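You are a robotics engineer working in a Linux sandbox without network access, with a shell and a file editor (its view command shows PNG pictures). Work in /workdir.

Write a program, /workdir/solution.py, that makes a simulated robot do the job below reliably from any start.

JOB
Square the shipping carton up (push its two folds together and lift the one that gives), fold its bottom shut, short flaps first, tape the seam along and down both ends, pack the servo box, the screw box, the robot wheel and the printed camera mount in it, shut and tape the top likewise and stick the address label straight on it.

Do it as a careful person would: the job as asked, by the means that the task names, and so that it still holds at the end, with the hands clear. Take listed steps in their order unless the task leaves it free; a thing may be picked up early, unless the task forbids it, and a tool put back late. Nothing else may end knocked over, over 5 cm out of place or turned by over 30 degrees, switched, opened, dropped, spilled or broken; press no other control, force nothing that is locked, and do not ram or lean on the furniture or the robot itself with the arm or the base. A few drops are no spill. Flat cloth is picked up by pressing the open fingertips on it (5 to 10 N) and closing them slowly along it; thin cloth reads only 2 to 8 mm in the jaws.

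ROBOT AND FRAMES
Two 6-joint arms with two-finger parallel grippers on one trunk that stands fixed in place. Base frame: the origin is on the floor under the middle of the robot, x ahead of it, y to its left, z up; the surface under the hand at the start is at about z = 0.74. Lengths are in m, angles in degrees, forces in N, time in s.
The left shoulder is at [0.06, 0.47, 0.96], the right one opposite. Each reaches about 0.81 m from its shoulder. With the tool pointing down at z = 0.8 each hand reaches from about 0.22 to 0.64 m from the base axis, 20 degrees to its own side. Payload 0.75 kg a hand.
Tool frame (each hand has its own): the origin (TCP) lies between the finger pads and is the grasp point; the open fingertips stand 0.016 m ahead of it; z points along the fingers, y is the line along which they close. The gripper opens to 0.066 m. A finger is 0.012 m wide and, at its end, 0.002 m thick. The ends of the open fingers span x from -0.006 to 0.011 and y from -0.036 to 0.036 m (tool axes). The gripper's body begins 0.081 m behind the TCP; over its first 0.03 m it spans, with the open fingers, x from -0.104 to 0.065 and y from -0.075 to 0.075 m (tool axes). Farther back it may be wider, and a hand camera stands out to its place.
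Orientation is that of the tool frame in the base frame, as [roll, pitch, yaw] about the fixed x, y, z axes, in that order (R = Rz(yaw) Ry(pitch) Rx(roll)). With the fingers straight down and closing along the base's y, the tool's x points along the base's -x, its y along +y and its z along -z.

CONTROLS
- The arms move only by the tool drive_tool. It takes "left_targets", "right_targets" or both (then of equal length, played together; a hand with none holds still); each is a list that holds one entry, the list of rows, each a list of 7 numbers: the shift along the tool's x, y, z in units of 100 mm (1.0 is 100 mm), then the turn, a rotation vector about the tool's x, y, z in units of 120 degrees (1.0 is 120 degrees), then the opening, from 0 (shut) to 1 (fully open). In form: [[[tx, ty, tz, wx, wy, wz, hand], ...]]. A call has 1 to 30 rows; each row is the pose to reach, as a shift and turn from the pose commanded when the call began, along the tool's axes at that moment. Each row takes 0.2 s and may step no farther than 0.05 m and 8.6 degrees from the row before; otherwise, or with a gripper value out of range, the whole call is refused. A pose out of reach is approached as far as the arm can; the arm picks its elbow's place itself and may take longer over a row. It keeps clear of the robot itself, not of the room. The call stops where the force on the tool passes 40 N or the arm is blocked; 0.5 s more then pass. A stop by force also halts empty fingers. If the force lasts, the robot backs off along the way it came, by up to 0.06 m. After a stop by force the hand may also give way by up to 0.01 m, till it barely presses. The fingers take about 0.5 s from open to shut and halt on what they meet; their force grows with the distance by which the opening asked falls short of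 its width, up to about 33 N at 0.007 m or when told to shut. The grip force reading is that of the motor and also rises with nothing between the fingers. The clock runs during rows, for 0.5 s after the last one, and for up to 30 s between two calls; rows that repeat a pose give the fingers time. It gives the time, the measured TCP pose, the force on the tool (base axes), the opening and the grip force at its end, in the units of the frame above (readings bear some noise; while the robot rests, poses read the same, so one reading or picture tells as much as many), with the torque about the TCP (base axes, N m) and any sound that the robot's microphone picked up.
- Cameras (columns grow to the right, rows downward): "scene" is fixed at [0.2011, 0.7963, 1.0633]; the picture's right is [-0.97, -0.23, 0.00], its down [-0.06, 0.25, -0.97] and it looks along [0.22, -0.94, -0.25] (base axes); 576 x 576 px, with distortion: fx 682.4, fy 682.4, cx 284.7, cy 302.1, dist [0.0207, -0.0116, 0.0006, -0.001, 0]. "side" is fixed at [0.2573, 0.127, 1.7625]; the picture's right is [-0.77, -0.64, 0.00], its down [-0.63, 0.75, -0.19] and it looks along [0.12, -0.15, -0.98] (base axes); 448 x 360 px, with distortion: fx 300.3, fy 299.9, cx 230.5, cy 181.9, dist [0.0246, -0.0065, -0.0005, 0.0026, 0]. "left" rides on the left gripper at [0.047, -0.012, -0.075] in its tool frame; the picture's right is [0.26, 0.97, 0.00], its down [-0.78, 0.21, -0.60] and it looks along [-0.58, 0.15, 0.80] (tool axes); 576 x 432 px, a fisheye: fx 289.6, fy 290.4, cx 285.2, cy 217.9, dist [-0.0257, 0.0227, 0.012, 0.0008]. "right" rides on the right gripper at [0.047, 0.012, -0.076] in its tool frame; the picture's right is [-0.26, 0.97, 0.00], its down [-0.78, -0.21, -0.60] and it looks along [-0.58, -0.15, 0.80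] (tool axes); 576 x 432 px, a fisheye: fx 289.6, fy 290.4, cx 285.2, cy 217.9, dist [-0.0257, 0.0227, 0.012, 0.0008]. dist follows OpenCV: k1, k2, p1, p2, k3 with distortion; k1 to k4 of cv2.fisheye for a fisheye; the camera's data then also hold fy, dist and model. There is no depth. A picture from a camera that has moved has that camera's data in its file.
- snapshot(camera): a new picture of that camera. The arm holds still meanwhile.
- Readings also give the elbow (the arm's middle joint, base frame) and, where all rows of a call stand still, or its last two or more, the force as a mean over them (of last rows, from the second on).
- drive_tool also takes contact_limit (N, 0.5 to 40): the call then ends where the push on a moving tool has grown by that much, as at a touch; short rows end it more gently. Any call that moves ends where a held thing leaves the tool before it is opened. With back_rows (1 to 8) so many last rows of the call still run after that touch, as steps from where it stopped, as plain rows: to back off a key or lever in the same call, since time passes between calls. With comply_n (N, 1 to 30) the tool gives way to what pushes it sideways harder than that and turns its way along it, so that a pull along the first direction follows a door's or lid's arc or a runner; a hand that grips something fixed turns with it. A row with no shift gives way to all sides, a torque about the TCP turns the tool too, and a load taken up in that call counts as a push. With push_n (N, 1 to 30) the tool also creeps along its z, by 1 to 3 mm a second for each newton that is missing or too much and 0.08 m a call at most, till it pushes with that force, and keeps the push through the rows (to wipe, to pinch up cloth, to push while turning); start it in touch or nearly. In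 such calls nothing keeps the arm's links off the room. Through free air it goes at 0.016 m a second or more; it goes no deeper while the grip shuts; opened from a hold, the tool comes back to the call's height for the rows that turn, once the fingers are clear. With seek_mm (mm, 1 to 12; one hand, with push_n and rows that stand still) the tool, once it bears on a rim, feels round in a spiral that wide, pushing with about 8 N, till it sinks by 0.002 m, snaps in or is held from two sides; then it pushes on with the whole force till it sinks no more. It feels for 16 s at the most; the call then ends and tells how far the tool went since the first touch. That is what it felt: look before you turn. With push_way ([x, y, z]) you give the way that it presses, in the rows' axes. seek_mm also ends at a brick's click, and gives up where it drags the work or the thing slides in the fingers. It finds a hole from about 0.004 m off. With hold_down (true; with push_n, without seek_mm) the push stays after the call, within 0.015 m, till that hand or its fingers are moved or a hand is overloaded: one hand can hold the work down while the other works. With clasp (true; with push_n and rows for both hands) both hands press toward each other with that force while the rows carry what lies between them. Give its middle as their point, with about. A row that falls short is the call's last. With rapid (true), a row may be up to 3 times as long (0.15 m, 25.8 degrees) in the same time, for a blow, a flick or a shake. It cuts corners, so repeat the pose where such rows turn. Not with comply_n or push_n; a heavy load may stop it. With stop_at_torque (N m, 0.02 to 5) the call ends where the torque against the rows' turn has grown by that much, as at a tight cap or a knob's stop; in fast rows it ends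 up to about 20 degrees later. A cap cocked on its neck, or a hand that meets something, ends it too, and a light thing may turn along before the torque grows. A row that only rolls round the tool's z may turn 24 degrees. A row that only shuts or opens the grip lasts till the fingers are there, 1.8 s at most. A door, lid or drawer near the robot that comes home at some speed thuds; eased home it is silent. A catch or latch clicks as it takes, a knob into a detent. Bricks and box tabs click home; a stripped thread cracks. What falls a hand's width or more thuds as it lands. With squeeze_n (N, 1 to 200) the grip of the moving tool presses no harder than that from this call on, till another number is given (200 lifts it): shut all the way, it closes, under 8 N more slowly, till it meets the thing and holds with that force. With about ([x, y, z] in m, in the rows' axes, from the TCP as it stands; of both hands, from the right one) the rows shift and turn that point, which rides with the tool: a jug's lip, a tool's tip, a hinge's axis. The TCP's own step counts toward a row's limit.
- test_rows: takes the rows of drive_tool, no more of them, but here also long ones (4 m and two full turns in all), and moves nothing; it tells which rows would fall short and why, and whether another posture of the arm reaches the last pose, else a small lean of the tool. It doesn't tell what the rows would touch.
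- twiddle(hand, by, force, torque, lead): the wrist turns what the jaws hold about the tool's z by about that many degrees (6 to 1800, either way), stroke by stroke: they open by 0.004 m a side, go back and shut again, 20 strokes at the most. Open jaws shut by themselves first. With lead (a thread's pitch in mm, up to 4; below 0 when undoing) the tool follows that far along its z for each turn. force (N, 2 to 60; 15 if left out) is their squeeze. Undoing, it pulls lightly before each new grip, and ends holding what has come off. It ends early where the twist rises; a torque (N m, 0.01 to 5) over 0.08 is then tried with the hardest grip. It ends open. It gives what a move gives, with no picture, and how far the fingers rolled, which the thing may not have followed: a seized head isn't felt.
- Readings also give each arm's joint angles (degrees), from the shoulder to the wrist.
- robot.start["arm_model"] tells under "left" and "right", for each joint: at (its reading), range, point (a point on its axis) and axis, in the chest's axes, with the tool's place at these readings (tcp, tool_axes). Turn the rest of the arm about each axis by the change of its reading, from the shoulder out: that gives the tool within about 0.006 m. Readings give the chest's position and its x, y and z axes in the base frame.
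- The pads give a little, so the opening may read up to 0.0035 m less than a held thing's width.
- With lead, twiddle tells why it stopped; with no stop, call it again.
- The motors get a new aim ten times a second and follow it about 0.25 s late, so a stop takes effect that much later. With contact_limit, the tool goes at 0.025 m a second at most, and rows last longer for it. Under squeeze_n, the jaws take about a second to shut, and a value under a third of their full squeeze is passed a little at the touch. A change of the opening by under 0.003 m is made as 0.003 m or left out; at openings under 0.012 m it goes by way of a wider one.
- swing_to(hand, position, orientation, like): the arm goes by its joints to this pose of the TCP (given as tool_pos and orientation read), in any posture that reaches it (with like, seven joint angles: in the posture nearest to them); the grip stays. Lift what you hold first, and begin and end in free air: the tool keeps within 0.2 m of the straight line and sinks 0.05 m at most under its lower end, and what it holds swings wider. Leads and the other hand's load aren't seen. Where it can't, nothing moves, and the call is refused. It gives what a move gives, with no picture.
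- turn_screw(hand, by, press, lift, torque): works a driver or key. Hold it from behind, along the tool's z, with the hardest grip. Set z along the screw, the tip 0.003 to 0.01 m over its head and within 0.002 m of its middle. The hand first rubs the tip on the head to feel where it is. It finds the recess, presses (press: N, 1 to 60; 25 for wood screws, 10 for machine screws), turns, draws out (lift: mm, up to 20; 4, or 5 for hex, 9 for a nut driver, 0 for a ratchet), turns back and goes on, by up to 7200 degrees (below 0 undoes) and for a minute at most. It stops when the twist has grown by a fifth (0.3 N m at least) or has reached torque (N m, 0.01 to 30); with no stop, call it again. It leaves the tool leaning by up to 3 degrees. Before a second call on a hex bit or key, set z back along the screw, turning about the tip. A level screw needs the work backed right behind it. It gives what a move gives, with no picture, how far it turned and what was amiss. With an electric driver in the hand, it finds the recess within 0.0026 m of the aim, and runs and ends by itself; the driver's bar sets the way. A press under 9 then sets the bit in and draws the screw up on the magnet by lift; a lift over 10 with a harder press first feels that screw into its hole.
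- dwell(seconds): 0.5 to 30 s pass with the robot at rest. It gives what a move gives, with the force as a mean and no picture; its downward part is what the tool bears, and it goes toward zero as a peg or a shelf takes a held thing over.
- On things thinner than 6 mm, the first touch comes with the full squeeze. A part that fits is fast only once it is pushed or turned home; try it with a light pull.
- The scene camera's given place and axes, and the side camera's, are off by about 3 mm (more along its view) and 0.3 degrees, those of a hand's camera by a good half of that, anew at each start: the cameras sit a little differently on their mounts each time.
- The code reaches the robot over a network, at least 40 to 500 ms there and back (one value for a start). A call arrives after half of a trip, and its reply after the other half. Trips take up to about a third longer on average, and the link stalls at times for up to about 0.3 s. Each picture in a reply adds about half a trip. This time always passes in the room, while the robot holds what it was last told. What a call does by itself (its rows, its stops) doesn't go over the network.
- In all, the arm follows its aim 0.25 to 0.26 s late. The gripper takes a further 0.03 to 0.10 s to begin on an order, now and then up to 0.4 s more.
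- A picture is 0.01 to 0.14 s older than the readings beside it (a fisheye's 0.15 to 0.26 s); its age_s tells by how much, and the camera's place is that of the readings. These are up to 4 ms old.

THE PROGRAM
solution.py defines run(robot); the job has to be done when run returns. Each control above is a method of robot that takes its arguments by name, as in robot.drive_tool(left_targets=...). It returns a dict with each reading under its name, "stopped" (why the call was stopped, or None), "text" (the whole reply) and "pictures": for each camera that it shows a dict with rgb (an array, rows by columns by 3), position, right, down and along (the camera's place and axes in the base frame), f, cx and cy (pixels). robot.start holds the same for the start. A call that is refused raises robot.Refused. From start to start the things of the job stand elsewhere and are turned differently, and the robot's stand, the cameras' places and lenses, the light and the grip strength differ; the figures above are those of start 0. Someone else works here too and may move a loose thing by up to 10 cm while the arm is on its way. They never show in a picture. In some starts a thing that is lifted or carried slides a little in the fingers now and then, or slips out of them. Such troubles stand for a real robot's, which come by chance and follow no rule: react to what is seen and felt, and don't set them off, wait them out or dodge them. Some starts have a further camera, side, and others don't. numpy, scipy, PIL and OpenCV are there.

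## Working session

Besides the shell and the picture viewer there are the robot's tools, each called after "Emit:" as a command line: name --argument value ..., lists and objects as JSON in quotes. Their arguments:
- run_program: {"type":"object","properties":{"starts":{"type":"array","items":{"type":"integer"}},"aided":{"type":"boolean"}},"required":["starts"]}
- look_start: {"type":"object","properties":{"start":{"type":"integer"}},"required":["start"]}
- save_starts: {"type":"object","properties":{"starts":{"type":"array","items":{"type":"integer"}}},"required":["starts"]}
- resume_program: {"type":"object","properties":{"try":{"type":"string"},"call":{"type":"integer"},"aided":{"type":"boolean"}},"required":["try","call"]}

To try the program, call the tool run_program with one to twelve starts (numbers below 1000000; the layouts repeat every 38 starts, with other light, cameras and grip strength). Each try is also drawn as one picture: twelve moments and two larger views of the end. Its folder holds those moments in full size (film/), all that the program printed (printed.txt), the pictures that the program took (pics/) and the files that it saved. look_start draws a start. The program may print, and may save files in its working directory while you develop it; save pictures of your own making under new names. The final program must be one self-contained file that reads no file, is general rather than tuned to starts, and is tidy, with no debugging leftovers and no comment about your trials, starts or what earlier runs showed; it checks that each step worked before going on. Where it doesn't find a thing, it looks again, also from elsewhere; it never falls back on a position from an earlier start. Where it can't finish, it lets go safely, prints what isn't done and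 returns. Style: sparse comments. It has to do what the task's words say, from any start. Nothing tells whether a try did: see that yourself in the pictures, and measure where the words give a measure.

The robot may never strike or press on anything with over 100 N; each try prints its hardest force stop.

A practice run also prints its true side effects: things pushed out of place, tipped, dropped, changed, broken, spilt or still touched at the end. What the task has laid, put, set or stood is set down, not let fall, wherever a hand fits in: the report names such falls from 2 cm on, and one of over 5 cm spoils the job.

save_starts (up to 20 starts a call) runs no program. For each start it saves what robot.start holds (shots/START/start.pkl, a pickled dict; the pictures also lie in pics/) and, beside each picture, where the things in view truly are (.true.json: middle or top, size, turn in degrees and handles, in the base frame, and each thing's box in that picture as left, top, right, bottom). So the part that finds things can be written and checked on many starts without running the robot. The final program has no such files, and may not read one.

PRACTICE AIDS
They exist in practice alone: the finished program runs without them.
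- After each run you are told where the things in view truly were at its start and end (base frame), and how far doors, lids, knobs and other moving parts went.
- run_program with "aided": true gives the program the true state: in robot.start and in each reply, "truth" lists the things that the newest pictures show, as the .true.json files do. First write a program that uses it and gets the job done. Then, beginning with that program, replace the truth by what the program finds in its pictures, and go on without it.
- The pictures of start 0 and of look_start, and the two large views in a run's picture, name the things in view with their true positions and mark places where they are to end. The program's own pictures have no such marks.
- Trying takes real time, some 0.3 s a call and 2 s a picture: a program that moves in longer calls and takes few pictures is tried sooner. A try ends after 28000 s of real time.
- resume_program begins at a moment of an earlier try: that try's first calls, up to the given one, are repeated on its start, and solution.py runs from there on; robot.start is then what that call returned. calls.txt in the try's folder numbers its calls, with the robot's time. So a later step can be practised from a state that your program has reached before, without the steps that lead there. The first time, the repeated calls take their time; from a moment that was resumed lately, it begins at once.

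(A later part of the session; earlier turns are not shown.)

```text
truly, at the end (base frame, m): shipping carton middle [0.449, -0.143, 0.792], turned -102.0 degrees; servo box middle [0.332, -0.157, 0.761], turned -98.0 degrees; shipping carton inside top [0.374, -0.128, 0.748], turned -102.0 degrees; screw box middle [0.406, -0.151, 0.762], turned 80.0 degrees; robot wheel middle [0.415, -0.083, 0.758], turned -63.0 degrees; printed camera mount middle [0.345, -0.088, 0.765], turned 170.0 degrees; address label middle [0.34, -0.123, 0.846], turned 169.0 degrees; shipping carton right top flap middle [0.359, -0.197, 0.839], turned to 90.0 degrees (shut 90.0, open 0.0); shipping carton right wall middle [0.352, -0.234, 0.792], turned to 88.7 degrees (shut 90.0, open 0.0); shipping carton back top flap middle [0.336, -0.123, 0.843], turned to 90.2 degrees (shut 90.0, open 0.0); shipping carton front top flap middle [0.412, -0.136, 0.843], turned to 90.3 degrees (shut 90.0, open 0.0); shipping carton back wall middle [0.298, -0.116, 0.792], turned to 91.3 degrees (shut 90.0, open 0.0); shipping carton left top flap middle [0.388, -0.062, 0.839], turned to 90.0 degrees (shut 90.0, open 0.0); shipping carton back bottom flap middle [0.336, -0.123, 0.742], turned to 90.0 degrees (shut 90.0, open 0.0); shipping carton front bottom flap middle [0.412, -0.136, 0.742], turned to 90.0 degrees (shut 90.0, open 0.0); red tape gun middle [0.518, -0.555, 0.769], turned 2.0 degrees
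truly, parts that move: shipping carton left bottom flap turns from 90 (shut) to 0 (open) degrees: 0 at the start, 0 to 159.2 on the way, 89.7 at the end; shipping carton left wall turns from 90 (shut) to 0 (open) degrees: 2 at the start, 2 to 135 on the way, 88.7 at the end; shipping carton front bottom flap turns from 90 (shut) to 0 (open) degrees: 0 at the start, 0 to 90.3 on the way, 90 at the end; shipping carton left top flap turns from 90 (shut) to 0 (open) degrees: 0 at the start, 0 to 148.7 on the way, 90 at the end; shipping carton front top flap turns from 90 (shut) to 0 (open) degrees: 0 at the start, -62.4 to 90.3 on the way, 90.3 at the end; shipping carton back bottom flap turns from 90 (shut) to 0 (open) degrees: 0 at the start, -10.3 to 90.3 on the way, 90 at the end; shipping carton back wall turns from 90 (shut) to 0 (open) degrees: 178 at the start, 45 to 178 on the way, 91.3 at the end; shipping carton right bottom flap turns from 90 (shut) to 0 (open) degrees: -0 at the start, -0.2 to 152.3 on the way, 89.7 at the end

start 244: the program ran to its end; ended at 854 s after 604 calls; force stops 0; side effects: none; picture: runs/101_start244/film.png
truly, at the start (base frame, m): shipping carton middle [0.388, -0.167, 0.742], turned -108.0 degrees; servo box middle [0.355, 0.042, 0.754], turned -29.0 degrees; shipping carton inside top [0.345, -0.153, 0.818], turned -108.0 degrees; screw box middle [0.282, 0.281, 0.756], turned -75.0 degrees; robot wheel middle [0.524, -0.031, 0.751], turned 78.0 degrees; printed camera mount middle [0.391, 0.209, 0.757], turned -172.0 degrees; address label middle [0.564, 0.115, 0.815], turned -79.0 degrees; shipping carton left wall middle [0.397, -0.138, 0.748], turned to 2.0 degrees (shut 90.0, open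 0.0); shipping carton left bottom flap middle [0.316, -0.112, 0.748], turned to 0.0 degrees (shut 90.0, open 0.0); shipping carton front bottom flap middle [0.303, -0.14, 0.742], turned to 0.0 degrees (shut 90.0, open 0.0); shipping carton left top flap middle [0.478, -0.164, 0.748], turned to 0.0 degrees (shut 90.0, open 0.0); shipping carton front top flap middle [0.472, -0.194, 0.742], turned to 0.0 degrees (shut 90.0, open 0.0); shipping carton back wall middle [0.342, -0.31, 0.751], turned to 178.0 degrees (shut 90.0, open 0.0); shipping carton back bottom flap middle [0.257, -0.283, 0.751], turned to 0.0 degrees (shut 90.0, open 0.0); shipping carton back top flap middle [0.427, -0.337, 0.751], turned to 0.0 degrees (shut 90.0, open 0.0); label feeder middle [0.589, 0.12, 0.777], turned -79.0 degrees
truly, at the end (base frame, m): shipping carton middle [0.432, -0.14, 0.866], turned 92.0 degrees; servo box middle [0.297, 0.179, 0.754], turned 179.0 degrees; shipping carton inside top [0.356, -0.143, 0.911], turned 92.0 degrees; screw box middle [0.282, 0.281, 0.756], turned -75.0 degrees; robot wheel middle [0.464, 0.147, 0.751], turned 138.0 degrees; printed camera mount middle [0.391, 0.209, 0.757], turned -172.0 degrees; address label middle [0.564, 0.115, 0.815], turned -79.0 degrees; shipping carton left bottom flap middle [0.359, -0.21, 0.911], turned to 93.4 degrees (shut 90.0, open 0.0); shipping carton left wall middle [0.36, -0.248, 0.866], turned to 88.2 degrees (shut 90.0, open 0.0); shipping carton back bottom flap middle [0.317, -0.14, 0.917], turned to 90.5 degrees (shut 90.0, open 0.0); red tape gun middle [0.396, -0.349, 0.827], turned -68.0 degrees; shipping carton front bottom flap middle [0.394, -0.142, 0.917], turned to 90.3 degrees (shut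 90.0, open 0.0); shipping carton back wall middle [0.279, -0.142, 0.866], turned to 91.8 degrees (shut 90.0, open 0.0); shipping carton left top flap middle [0.36, -0.248, 0.782], turned to 0.0 degrees (shut 90.0, open 0.0); shipping carton right bottom flap middle [0.352, -0.072, 0.91], turned to 94.4 degrees (shut 90.0, open 0.0); shipping carton back top flap middle [0.279, -0.142, 0.778], turned to 0.2 degrees (shut 90.0, open 0.0)
truly, parts that move: shipping carton left wall turns from 90 (shut) to 0 (open) degrees: 2 at the start, 2 to 135 on the way, 88.2 at the end; shipping carton left bottom flap turns from 90 (shut) to 0 (open) degrees: 0 at the start, 0 to 158.8 on the way, 93.4 at the end; shipping carton front bottom flap turns from 90 (shut) to 0 (open) degrees: 0 at the start, 0 to 90.4 on the way, 90.3 at the end; shipping carton left top flap turns from 90 (shut) to 0 (open) degrees: 0 at the start, 0 to 0 on the way, 0 at the end; shipping carton front top flap turns from 90 (shut) to 0 (open) degrees: 0 at the start, -0.6 to 11.9 on the way, 1 at the end; shipping carton back wall turns from 90 (shut) to 0 (open) degrees: 178 at the start, 45 to 178 on the way, 91.8 at the end; shipping carton back bottom flap turns from 90 (shut) to 0 (open) degrees: 0 at the start, -8.8 to 90.5 on the way, 90.5 at the end; shipping carton back top flap turns from 90 (shut) to 0 (open) degrees: 0 at the start, -0.6 to 7.1 on the way, 0.2 at the end
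Not done: taping the bottom, laying it over, standing it upright, packing the servo box, packing the screw box, packing the robot wheel, packing the camera mount, folding the top, taping the top, sticking the label on, putting the label feeder back (something slipped out of the right hand)

start 245: the program ran to its end; ended at 1783 s after 1170 calls; force stops 0; side effects: none; picture: runs/101_start245/film.png
truly, at the start (base frame, m): shipping carton middle [0.395, -0.251, 0.742], turned -68.0 degrees; servo box middle [0.463, 0.083, 0.754], turned -160.0 degrees; shipping carton inside top [0.354, -0.267, 0.818], turned -68.0 degrees; screw box middle [0.345, 0.14, 0.756], turned 8.0 degrees; robot wheel middle [0.361, 0.029, 0.751], turned 130.0 degrees; printed camera mount middle [0.45, 0.169, 0.757], turned 88.0 degrees; address label middle [0.617, 0.03, 0.815], turned -106.0 degrees; shipping carton back wall middle [0.451, -0.39, 0.751], turned to 178.0 degrees (shut 90.0, open 0.0); shipping carton right wall middle [0.462, -0.418, 0.744], turned to 2.0 degrees (shut 90.0, open 0.0); shipping carton back top flap middle [0.533, -0.357, 0.751], turned to 0.0 degrees (shut 90.0, open 0.0); shipping carton back bottom flap middle [0.368, -0.423, 0.751], turned to 0.0 degrees (shut 90.0, open 0.0); shipping carton right top flap middle [0.541, -0.386, 0.744], turned to -0.0 degrees (shut 90.0, open 0.0); shipping carton right bottom flap middle [0.383, -0.449, 0.744], turned to -0.0 degrees (shut 90.0, open 0.0); shipping carton left top flap middle [0.463, -0.191, 0.748], turned to 0.0 degrees (shut 90.0, open 0.0); shipping carton left wall middle [0.384, -0.223, 0.748], turned to 2.0 degrees (shut 90.0, open 0.0); shipping carton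 front top flap middle [0.477, -0.218, 0.742], turned to 0.0 degrees (shut 90.0, open 0.0)
truly, at the end (base frame, m): shipping carton middle [0.456, -0.132, 0.792], turned -97.0 degrees; servo box middle [0.344, -0.14, 0.76], turned -99.0 degrees; shipping carton inside top [0.38, -0.122, 0.748], turned -97.0 degrees; screw box middle [0.413, -0.169, 0.763], turned 84.0 degrees; robot wheel middle [0.418, -0.079, 0.758], turned -55.0 degrees; printed camera mount middle [0.346, -0.082, 0.765], turned -7.0 degrees; address label middle [0.346, -0.121, 0.845], turned 173.0 degrees; shipping carton right top flap middle [0.371, -0.192, 0.839], turned to 90.0 degrees (shut 90.0, open 0.0); shipping carton right wall middle [0.367, -0.23, 0.792], turned to 88.4 degrees (shut 90.0, open 0.0); shipping carton back top flap middle [0.341, -0.122, 0.843], turned to 90.3 degrees (shut 90.0, open 0.0); shipping carton front top flap middle [0.418, -0.127, 0.843], turned to 90.3 degrees (shut 90.0, open 0.0); shipping carton back wall middle [0.303, -0.117, 0.792], turned to 91.6 degrees (shut 90.0, open 0.0); shipping carton left top flap middle [0.389, -0.056, 0.837], turned to 93.0 degrees (shut 90.0, open 0.0); shipping carton back bottom flap middle [0.341, -0.122, 0.742], turned to 90.0 degrees (shut 90.0, open 0.0); shipping carton front bottom flap middle [0.418, -0.127, 0.742], turned to 90.0 degrees (shut 90.0, open 0.0); shipping carton left wall middle [0.392, -0.018, 0.792], turned to 88.4 degrees (shut 90.0, open 0.0)
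truly, parts that move: shipping carton back wall turns from 90 (shut) to 0 (open) degrees: 178 at the start, 45 to 178 on the way, 91.6 at the end; shipping carton right wall turns from 90 (shut) to 0 (open) degrees: 2 at the start, 2 to 135 on the way, 88.4 at the end; shipping carton back top flap turns from 90 (shut) to 0 (open) degrees: 0 at the start, -66.3 to 90.3 on the way, 90.3 at the end; shipping carton back bottom flap turns from 90 (shut) to 0 (open) degrees: 0 at the start, -9.2 to 90.3 on the way, 90 at the end; shipping carton right top flap turns from 90 (shut) to 0 (open) degrees: -0 at the start, -0 to 141.2 on the way, 90 at the end; shipping carton right bottom flap turns from 90 (shut) to 0 (open) degrees: -0 at the start, -0.8 to 156.1 on the way, 89.7 at the end; shipping carton left top flap turns from 90 (shut) to 0 (open) degrees: 0 at the start, 0 to 157.7 on the way, 93 at the end; shipping carton left wall turns from 90 (shut) to 0 (open) degrees: 2 at the start, 2 to 135 on the way, 88.4 at the end

start 246: the program ran to its end; ended at 1860 s after 1202 calls; force stops 0; side effects: none; picture: runs/101_start246/film.png
truly, at the start (base frame, m): shipping carton middle [0.443, -0.197, 0.742], turned -106.0 degrees; servo box middle [0.29, -0.017, 0.754], turned -115.0 degrees; shipping carton inside top [0.4, -0.185, 0.818], turned -106.0 degrees; screw box middle [0.319, 0.239, 0.756], turned -59.0 degrees; robot wheel middle [0.446, 0.189, 0.751], turned 167.0 degrees; printed camera mount middle [0.279, 0.163, 0.757], turned -17.0 degrees; address label middle [0.445, 0.044, 0.815], turned -94.0 degrees; shipping carton left bottom flap middle [0.369, -0.145, 0.748], turned to 0.0 degrees (shut 90.0, open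 0.0); shipping carton front bottom flap middle [0.357, -0.173, 0.742], turned to 0.0 degrees (shut 90.0, open 0.0); shipping carton back bottom flap middle [0.317, -0.317, 0.751], turned to 0.0 degrees (shut 90.0, open 0.0); shipping carton left wall middle [0.451, -0.168, 0.748], turned to 2.0 degrees (shut 90.0, open 0.0); shipping carton back wall middle [0.402, -0.341, 0.751], turned to 178.0 degrees (shut 90.0, open 0.0); label feeder middle [0.471, 0.042, 0.777], turned -94.0 degrees; shipping carton right bottom flap middle [0.312, -0.347, 0.744], turned to -0.0 degrees (shut 90.0, open 0.0); shipping carton left top flap middle [0.533, -0.191, 0.748], turned to 0.0 degrees (shut 90.0, open 0.0); shipping carton front top flap middle [0.528, -0.221, 0.742], turned to 0.0 degrees (shut 90.0, open 0.0)
truly, at the end (base frame, m): shipping carton middle [0.417, -0.158, 0.792], turned -99.0 degrees; servo box middle [0.3, -0.178, 0.761], turned -99.0 degrees; shipping carton inside top [0.341, -0.146, 0.748], turned -99.0 degrees; printed camera mount middle [0.314, -0.101, 0.765], turned -6.0 degrees; address label middle [0.309, -0.142, 0.846], turned 171.0 degrees; shipping carton right top flap middle [0.33, -0.214, 0.839], turned to 90.0 degrees (shut 90.0, open 0.0); shipping carton right wall middle [0.324, -0.251, 0.792], turned to 89.6 degrees (shut 90.0, open 0.0); shipping carton back top flap middle [0.303, -0.14, 0.843], turned to 90.3 degrees (shut 90.0, open 0.0); shipping carton front top flap middle [0.379, -0.152, 0.843], turned to 90.2 degrees (shut 90.0, open 0.0); shipping carton back wall middle [0.265, -0.134, 0.792], turned to 90.4 degrees (shut 90.0, open 0.0); shipping carton left top flap middle [0.352, -0.078, 0.838], turned to 92.0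 degrees (shut 90.0, open 0.0); red tape gun middle [0.37, -0.596, 0.769], turned 20.0 degrees; shipping carton back bottom flap middle [0.303, -0.14, 0.742], turned to 90.0 degrees (shut 90.0, open 0.0); shipping carton front bottom flap middle [0.379, -0.152, 0.742], turned to 90.0 degrees (shut 90.0, open 0.0); carton of orange filament middle [0.61, 0.524, 0.845], turned -85.0 degrees; shipping carton left wall middle [0.358, -0.041, 0.792], turned to 89.6 degrees (shut 90.0, open 0.0)
truly, parts that move: shipping carton left bottom flap turns from 90 (shut) to 0 (open) degrees: 0 at the start, 0 to 160.2 on the way, 89.7 at the end; shipping carton front bottom flap turns from 90 (shut) to 0 (open) degrees: 0 at the start, 0 to 90.4 on the way, 90 at the end; shipping carton back bottom flap turns from 90 (shut) to 0 (open) degrees: 0 at the start, -9.1 to 90.4 on the way, 90 at the end; shipping carton left wall turns from 90 (shut) to 0 (open) degrees: 2 at the start, 2 to 135 on the way, 89.6 at the end; shipping carton back wall turns from 90 (shut) to 0 (open) degrees: 178 at the start, 45 to 178 on the way, 90.4 at the end; shipping carton right bottom flap turns from 90 (shut) to 0 (open) degrees: -0 at the start, -0 to 155.8 on the way, 89.7 at the end; shipping carton left top flap turns from 90 (shut) to 0 (open) degrees: 0 at the start, 0 to 155.9 on the way, 92 at the end; shipping carton front top flap turns from 90 (shut) to 0 (open) degrees: 0 at the start, -67.8 to 90.4 on the way, 90.2 at the end

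start 247: the program ran to its end; ended at 1664 s after 1162 calls; force stops 0; side effects: none; picture: runs/101_start247/film.png
truly, at the start (base frame, m): shipping carton middle [0.379, -0.149, 0.742], turned -71.0 degrees; servo box middle [0.355, 0.281, 0.754], turned -16.0 degrees; shipping carton inside top [0.337, -0.163, 0.818], turned -71.0 degrees; screw box middle [0.455, 0.256, 0.756], turned 38.0 degrees; robot wheel middle [0.385, 0.101, 0.751], turned -160.0 degrees; printed camera mount middle [0.301, 0.058, 0.757], turned -16.0 degrees; address label middle [0.577, 0.081, 0.815], turned -73.0 degrees; shipping carton left wall middle [0.369, -0.12, 0.748], turned to 2.0 degrees (shut 90.0, open 0.0); shipping carton left bottom flap middle [0.289, -0.148, 0.748], turned to 0.0 degrees (shut 90.0, open 0.0); shipping carton front bottom flap middle [0.295, -0.178, 0.742], turned to 0.0 degrees (shut 90.0, open 0.0); shipping carton left top flap middle [0.449, -0.092, 0.748], turned to 0.0 degrees (shut 90.0, open 0.0); shipping carton front top flap middle [0.463, -0.119, 0.742], turned to 0.0 degrees (shut 90.0, open 0.0); label feeder middle [0.602, 0.089, 0.777], turned -73.0 degrees; shipping carton back wall middle [0.428, -0.29, 0.751], turned to 178.0 degrees (shut 90.0, open 0.0); shipping carton back bottom flap middle [0.344, -0.319, 0.751], turned to 0.0 degrees (shut 90.0, open 0.0); shipping carton back top flap middle [0.512, -0.261, 0.751], turned to 0.0 degrees (shut 90.0, open 0.0)
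truly, at the end (base frame, m): shipping carton middle [0.432, -0.142, 0.792], turned -91.0 degrees; servo box middle [0.321, -0.155, 0.76], turned 89.0 degrees; shipping carton inside top [0.356, -0.14, 0.748], turned -91.0 degrees; screw box middle [0.394, -0.149, 0.761], turned 91.0 degrees; robot wheel middle [0.391, -0.092, 0.758], turned -6.0 degrees; address label middle [0.325, -0.141, 0.845], turned 179.0 degrees; shipping carton right top flap middle [0.354, -0.209, 0.839], turned to 90.0 degrees (shut 90.0, open 0.0); shipping carton right wall middle [0.353, -0.247, 0.792], turned to 89.7 degrees (shut 90.0, open 0.0); shipping carton back top flap middle [0.317, -0.139, 0.843], turned to 90.3 degrees (shut 90.0, open 0.0); shipping carton front top flap middle [0.394, -0.141, 0.843], turned to 90.3 degrees (shut 90.0, open 0.0); shipping carton back wall middle [0.279, -0.139, 0.792], turned to 90.3 degrees (shut 90.0, open 0.0); shipping carton left top flap middle [0.357, -0.072, 0.839], turned to 90.5 degrees (shut 90.0, open 0.0); red tape gun middle [0.422, -0.555, 0.769], turned 17.0 degrees; shipping carton back bottom flap middle [0.317, -0.139, 0.742], turned to 90.0 degrees (shut 90.0, open 0.0); shipping carton front bottom flap middle [0.394, -0.141, 0.742], turned to 90.0 degrees (shut 90.0, open 0.0); shipping carton left wall middle [0.358, -0.033, 0.792], turned to 89.7 degrees (shut 90.0, open 0.0)
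truly, parts that move: shipping carton left wall turns from 90 (shut) to 0 (open) degrees: 2 at the start, 2 to 135 on the way, 89.7 at the end; shipping carton left bottom flap turns from 90 (shut) to 0 (open) degrees: 0 at the start, 0 to 154.9 on the way, 89.7 at the end; shipping carton front bottom flap turns from 90 (shut) to 0 (open) degrees: 0 at the start, 0 to 90.4 on the way, 90 at the end; shipping carton left top flap turns from 90 (shut) to 0 (open) degrees: 0 at the start, 0 to 152.3 on the way, 90.5 at the end; shipping carton front top flap turns from 90 (shut) to 0 (open) degrees: 0 at the start, -60.4 to 90.3 on the way, 90.3 at the end; shipping carton back wall turns from 90 (shut) to 0 (open) degrees: 178 at the start, 45 to 178 on the way, 90.3 at the end; shipping carton back bottom flap turns from 90 (shut) to 0 (open) degrees: 0 at the start, -11.9 to 90.4 on the way, 90 at the end; shipping carton back top flap turns from 90 (shut) to 0 (open) degrees: 0 at the start, -66.9 to 90.3 on the way, 90.3 at the end

start 248: the program ran to its end; ended at 2016 s after 1244 calls; force stops 0; side effects: none; picture: runs/101_start248/film.png
truly, at the start (base frame, m): shipping carton middle [0.421, -0.192, 0.742], turned -77.0 degrees; servo box middle [0.458, -0.003, 0.754], turned 11.0 degrees; shipping carton inside top [0.378, -0.203, 0.818], turned -77.0 degrees; screw box middle [0.35, 0.072, 0.756], turned 76.0 degrees; robot wheel middle [0.432, 0.198, 0.751], turned 63.0 degrees; printed camera mount middle [0.315, 0.166, 0.757], turned 75.0 degrees; address label middle [0.601, 0.02, 0.815], turned -78.0 degrees; shipping carton left bottom flap middle [0.331, -0.183, 0.748], turned to 0.0 degrees (shut 90.0, open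 0.0); shipping carton front bottom flap middle [0.335, -0.213, 0.742], turned to 0.0 degrees (shut 90.0, open 0.0); shipping carton left wall middle [0.414, -0.163, 0.748], turned to 2.0 degrees (shut 90.0, open 0.0); shipping carton back bottom flap middle [0.369, -0.359, 0.751], turned to 0.0 degrees (shut 90.0, open 0.0); shipping carton back wall middle [0.456, -0.338, 0.751], turned to 178.0 degrees (shut 90.0, open 0.0); shipping carton left top flap middle [0.497, -0.143, 0.748], turned to 0.0 degrees (shut 90.0, open 0.0); shipping carton right bottom flap middle [0.38, -0.387, 0.744], turned to -0.0 degrees (shut 90.0, open 0.0); shipping carton front top flap middle [0.507, -0.172, 0.742], turned to 0.0 degrees (shut 90.0, open 0.0); shipping carton right wall middle [0.463, -0.368, 0.744], turned to 2.0 degrees (shut 90.0, open 0.0)
truly, at the end (base frame, m): shipping carton middle [0.448, -0.132, 0.792], turned -87.0 degrees; servo box middle [0.338, -0.157, 0.76], turned 91.0 degrees; shipping carton inside top [0.371, -0.136, 0.748], turned -87.0 degrees; screw box middle [0.406, -0.154, 0.762], turned 91.0 degrees; robot wheel middle [0.405, -0.083, 0.758], turned 156.0 degrees; printed camera mount middle [0.333, -0.098, 0.765], turned 2.0 degrees; address label middle [0.342, -0.132, 0.846], turned -177.0 degrees; shipping carton right top flap middle [0.376, -0.201, 0.839], turned to 90.0 degrees (shut 90.0, open 0.0); shipping carton right wall middle [0.376, -0.24, 0.792], turned to 92.1 degrees (shut 90.0, open 0.0); shipping carton back top flap middle [0.333, -0.132, 0.843], turned to 90.3 degrees (shut 90.0, open 0.0); shipping carton front top flap middle [0.41, -0.134, 0.843], turned to 90.3 degrees (shut 90.0, open 0.0); shipping carton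 back wall middle [0.294, -0.134, 0.792], turned to 87.9 degrees (shut 90.0, open 0.0); shipping carton left top flap middle [0.366, -0.064, 0.839], turned to 90.0 degrees (shut 90.0, open 0.0); shipping carton back bottom flap middle [0.333, -0.132, 0.742], turned to 90.0 degrees (shut 90.0, open 0.0); shipping carton front bottom flap middle [0.41, -0.134, 0.742], turned to 90.0 degrees (shut 90.0, open 0.0); red tape gun middle [0.488, -0.553, 0.769], turned 1.0 degrees
truly, parts that move: shipping carton left bottom flap turns from 90 (shut) to 0 (open) degrees: 0 at the start, 0 to 155.2 on the way, 89.7 at the end; shipping carton front bottom flap turns from 90 (shut) to 0 (open) degrees: 0 at the start, 0 to 90.3 on the way, 90 at the end; shipping carton left wall turns from 90 (shut) to 0 (open) degrees: 2 at the start, 2 to 135 on the way, 92.1 at the end; shipping carton back bottom flap turns from 90 (shut) to 0 (open) degrees: 0 at the start, -5.5 to 90.3 on the way, 90 at the end; shipping carton back wall turns from 90 (shut) to 0 (open) degrees: 178 at the start, 45 to 178 on the way, 87.9 at the end; shipping carton left top flap turns from 90 (shut) to 0 (open) degrees: 0 at the start, 0 to 153.5 on the way, 90 at the end; shipping carton right bottom flap turns from 90 (shut) to 0 (open) degrees: -0 at the start, -0.2 to 157.6 on the way, 89.7 at the end; shipping carton front top flap turns from 90 (shut) to 0 (open) degrees: 0 at the start, -84.6 to 90.3 on the way, 90.3 at the end

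start 249: the program ran to its end; ended at 2263 s after 1427 calls; force stops 0; side effects: none; picture: runs/101_start249/film.png
truly, at the start (base frame, m): shipping carton middle [0.455, -0.195, 0.742], turned -91.0 degrees; servo box middle [0.361, -0.001, 0.754], turned -91.0 degrees; shipping carton inside top [0.41, -0.195, 0.818], turned -91.0 degrees; screw box middle [0.4, 0.213, 0.756], turned 101.0 degrees; robot wheel middle [0.384, 0.101, 0.751], turned -41.0 degrees; printed camera mount middle [0.334, 0.189, 0.757], turned 163.0 degrees; address label middle [0.54, 0.05, 0.815], turned -90.0 degrees; shipping carton left bottom flap middle [0.37, -0.164, 0.748], turned to 0.0 degrees (shut 90.0, open 0.0); shipping carton front bottom flap middle [0.366, -0.194, 0.742], turned to 0.0 degrees (shut 90.0, open 0.0); shipping carton back bottom flap middle [0.364, -0.344, 0.751], turned to 0.0 degrees (shut 90.0, open 0.0); shipping carton left wall middle [0.455, -0.165, 0.748], turned to 2.0 degrees (shut 90.0, open 0.0); shipping carton back wall middle [0.453, -0.345, 0.751], turned to 178.0 degrees (shut 90.0, open 0.0); shipping carton right bottom flap middle [0.368, -0.374, 0.744], turned to -0.0 degrees (shut 90.0, open 0.0); shipping carton left top flap middle [0.54, -0.166, 0.748], turned to 0.0 degrees (shut 90.0, open 0.0); shipping carton front top flap middle [0.544, -0.196, 0.742], turned to 0.0 degrees (shut 90.0, open 0.0); shipping carton back top flap middle [0.542, -0.346, 0.751], turned to 0.0 degrees (shut 90.0, open 0.0)
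truly, at the end (base frame, m): shipping carton middle [0.423, -0.141, 0.792], turned -100.0 degrees; servo box middle [0.305, -0.161, 0.761], turned 79.0 degrees; shipping carton inside top [0.347, -0.128, 0.748], turned -100.0 degrees; screw box middle [0.38, -0.15, 0.762], turned 81.0 degrees; robot wheel middle [0.388, -0.082, 0.758], turned 92.0 degrees; printed camera mount middle [0.316, -0.082, 0.765], turned 170.0 degrees; address label middle [0.312, -0.125, 0.845], turned 169.0 degrees; shipping carton right top flap middle [0.335, -0.196, 0.839], turned to 90.0 degrees (shut 90.0, open 0.0); shipping carton right wall middle [0.329, -0.233, 0.792], turned to 90.0 degrees (shut 90.0, open 0.0); shipping carton back top flap middle [0.309, -0.121, 0.843], turned to 90.2 degrees (shut 90.0, open 0.0); shipping carton front top flap middle [0.385, -0.135, 0.843], turned to 90.3 degrees (shut 90.0, open 0.0); shipping carton back wall middle [0.271, -0.115, 0.792], turned to 90.0 degrees (shut 90.0, open 0.0); shipping carton left top flap middle [0.359, -0.061, 0.839], turned to 90.0 degrees (shut 90.0, open 0.0); red tape gun middle [0.45, -0.574, 0.769], turned 10.0 degrees; shipping carton back bottom flap middle [0.309, -0.121, 0.742], turned to 90.0 degrees (shut 90.0, open 0.0); shipping carton front bottom flap middle [0.385, -0.135, 0.742], turned to 90.0 degrees (shut 90.0, open 0.0)
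truly, parts that move: shipping carton left bottom flap turns from 90 (shut) to 0 (open) degrees: 0 at the start, 0 to 172 on the way, 89.7 at the end; shipping carton front bottom flap turns from 90 (shut) to 0 (open) degrees: 0 at the start, 0 to 90.4 on the way, 90 at the end; shipping carton back bottom flap turns from 90 (shut) to 0 (open) degrees: 0 at the start, -8.2 to 90.4 on the way, 90 at the end; shipping carton left wall turns from 90 (shut) to 0 (open) degrees: 2 at the start, 2 to 135 on the way, 90 at the end; shipping carton back wall turns from 90 (shut) to 0 (open) degrees: 178 at the start, 45 to 178 on the way, 90 at the end; shipping carton right bottom flap turns from 90 (shut) to 0 (open) degrees: -0 at the start, -0.4 to 172 on the way, 89.7 at the end; shipping carton left top flap turns from 90 (shut) to 0 (open) degrees: 0 at the start, 0 to 150.7 on the way, 90 at the end; shipping carton front top flap turns from 90 (shut) to 0 (open) degrees: 0 at the start, -50.8 to 90.3 on the way, 90.3 at the end
```

```bash
cd /workdir; for d in runs/101_*; do echo $d $(cat $d/printed.txt | cut -c1-60); done; cat ver.py ver2.py; python3 ver.py 101; python3 ver2.py 101
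```

```text
runs/101_start238
runs/101_start239
runs/101_start240
runs/101_start241
runs/101_start242
runs/101_start243
runs/101_start244 Not done: taping the bottom, laying it over, standing it upr
runs/101_start245
runs/101_start246
runs/101_start247
runs/101_start248
runs/101_start249
# ver.py RUN : v/ver_*.png, per start: the packed carton from above and the finished carton from both ends
import sys, re
from tools import *
def crop(f, centre, half=0.15):
    s = Shot(loadpic(f)); px = s.project(np.array([centre]))[0]; r = int(np.clip(290 * half / norm(centre - s.eye), 70, 216))
    im = cv2.copyMakeBorder(cv2.imread(f), 300, 300, 300, 300, cv2.BORDER_CONSTANT); x, y = (px + 300).astype(int)
    return cv2.resize(im[y - r:y + r, x - r:x + r], (250, 250), interpolation=cv2.INTER_AREA)
tiles, labels = [], []
for d in runs(int(sys.argv[1])):
    F = picfiles(d); name = d.split('start')[-1]; J = {f: json.load(open(f[:-4] + '.json')) for f in F}
    ends = [[f for f in F if f.endswith(c + '.png')] for c in ('left', 'right')]
    above = [f for f in ends[1] if norm(vec(*J[f]['position'])[:2] - (0.35, -0.14)) < 0.13 and J[f]['position'][2] > 1.02]
    best = None
    for f in above[::-1]:
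        s = Shot(loadpic(f)); pts = grid((0.28, 0.47), (-0.24, -0.03), 0.004, 0.77); px = s.project(pts)
        if min(s.at(s.colour(c), px).sum() for c in ('yellow', 'blue', 'green', 'orange')) > 8: best = f; break
    last = [e[-1] for e in ends]
    if len(sys.argv) > 2 and int(name) % 38 == 24: last = [e[-1] for e in ends]
    tiles += [crop(best, vec(0.365, -0.135, 0.77), 0.17) if best else np.zeros((250, 250, 3), np.uint8)] + [crop(f, vec(0.365, -0.135, 0.81), 0.16) for f in last]
    labels += [name + ' #' + os.path.basename(best or '0_').split('_')[0], 'left', 'right']
mont(tiles, 'v/ver.png', 6, 1, labels)
# ver2.py RUN : both end walls after the top is taped (top and bottom tails), and the taped bottom
import sys
from tools import *
def crop(f, centre, half):
    s = Shot(loadpic(f)); px = s.project(np.array([centre]))[0]; r = int(np.clip(290 * half / norm(centre - s.eye), 60, 216))
    im = cv2.copyMakeBorder(cv2.imread(f), 300, 300, 300, 300, cv2.BORDER_CONSTANT); x, y = (px + 300).astype(int)
    im = cv2.resize(im[y - r:y + r, x - r:x + r], (190, 190), interpolation=cv2.INTER_AREA)
    return np.clip((im / 255.) ** 0.8 * 255, 0, 255).astype(np.uint8)
tiles, labels = [], []
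for d in [d for d in runs(int(sys.argv[1])) if not open(d + "/printed.txt").read()]:
    F = picfiles(d); name = d.split('start')[-1]; J = {f: json.load(open(f[:-4] + '.json')) for f in F}
    pairs = []
    for a, b in zip(F, F[1:]):
        if a.endswith('left.png') and b.endswith('right.png'):
            pa, pb, ea, eb = (vec(*J[f][k]) for k in ('position', 'along') for f in (a, b))
            if 0.57 < norm((pa - pb)[:2]) < 0.66 and ea @ eb < -0.7: pairs.append((a, b, (pa + pb) / 2))
    num = lambda f: int(os.path.basename(f).split('_')[0])
    if len(sys.argv) > 2: print(name, [(num(a), round(m[2], 2)) for a, b, m in pairs])
    hi = max(m[2] for *_, m in pairs); lo = min(m[2] for *_, m in pairs)
    bottom, top = [p for p in pairs if p[2][2] > hi - 0.025][-1], [p for p in pairs if p[2][2] < lo + 0.025][-1]
    for (a, b, m), z in ((bottom, 0.89), (top, 0.81)):
        for f, s in ((a, 1), (b, -1)):
            tiles.append(crop(f, vec(m[0], m[1] + 0.08 * s, z), 0.115)); labels.append('%s #%d' % (name, num(f)))
mont(tiles, 'v/ver2.png', 8, 1, labels)
```

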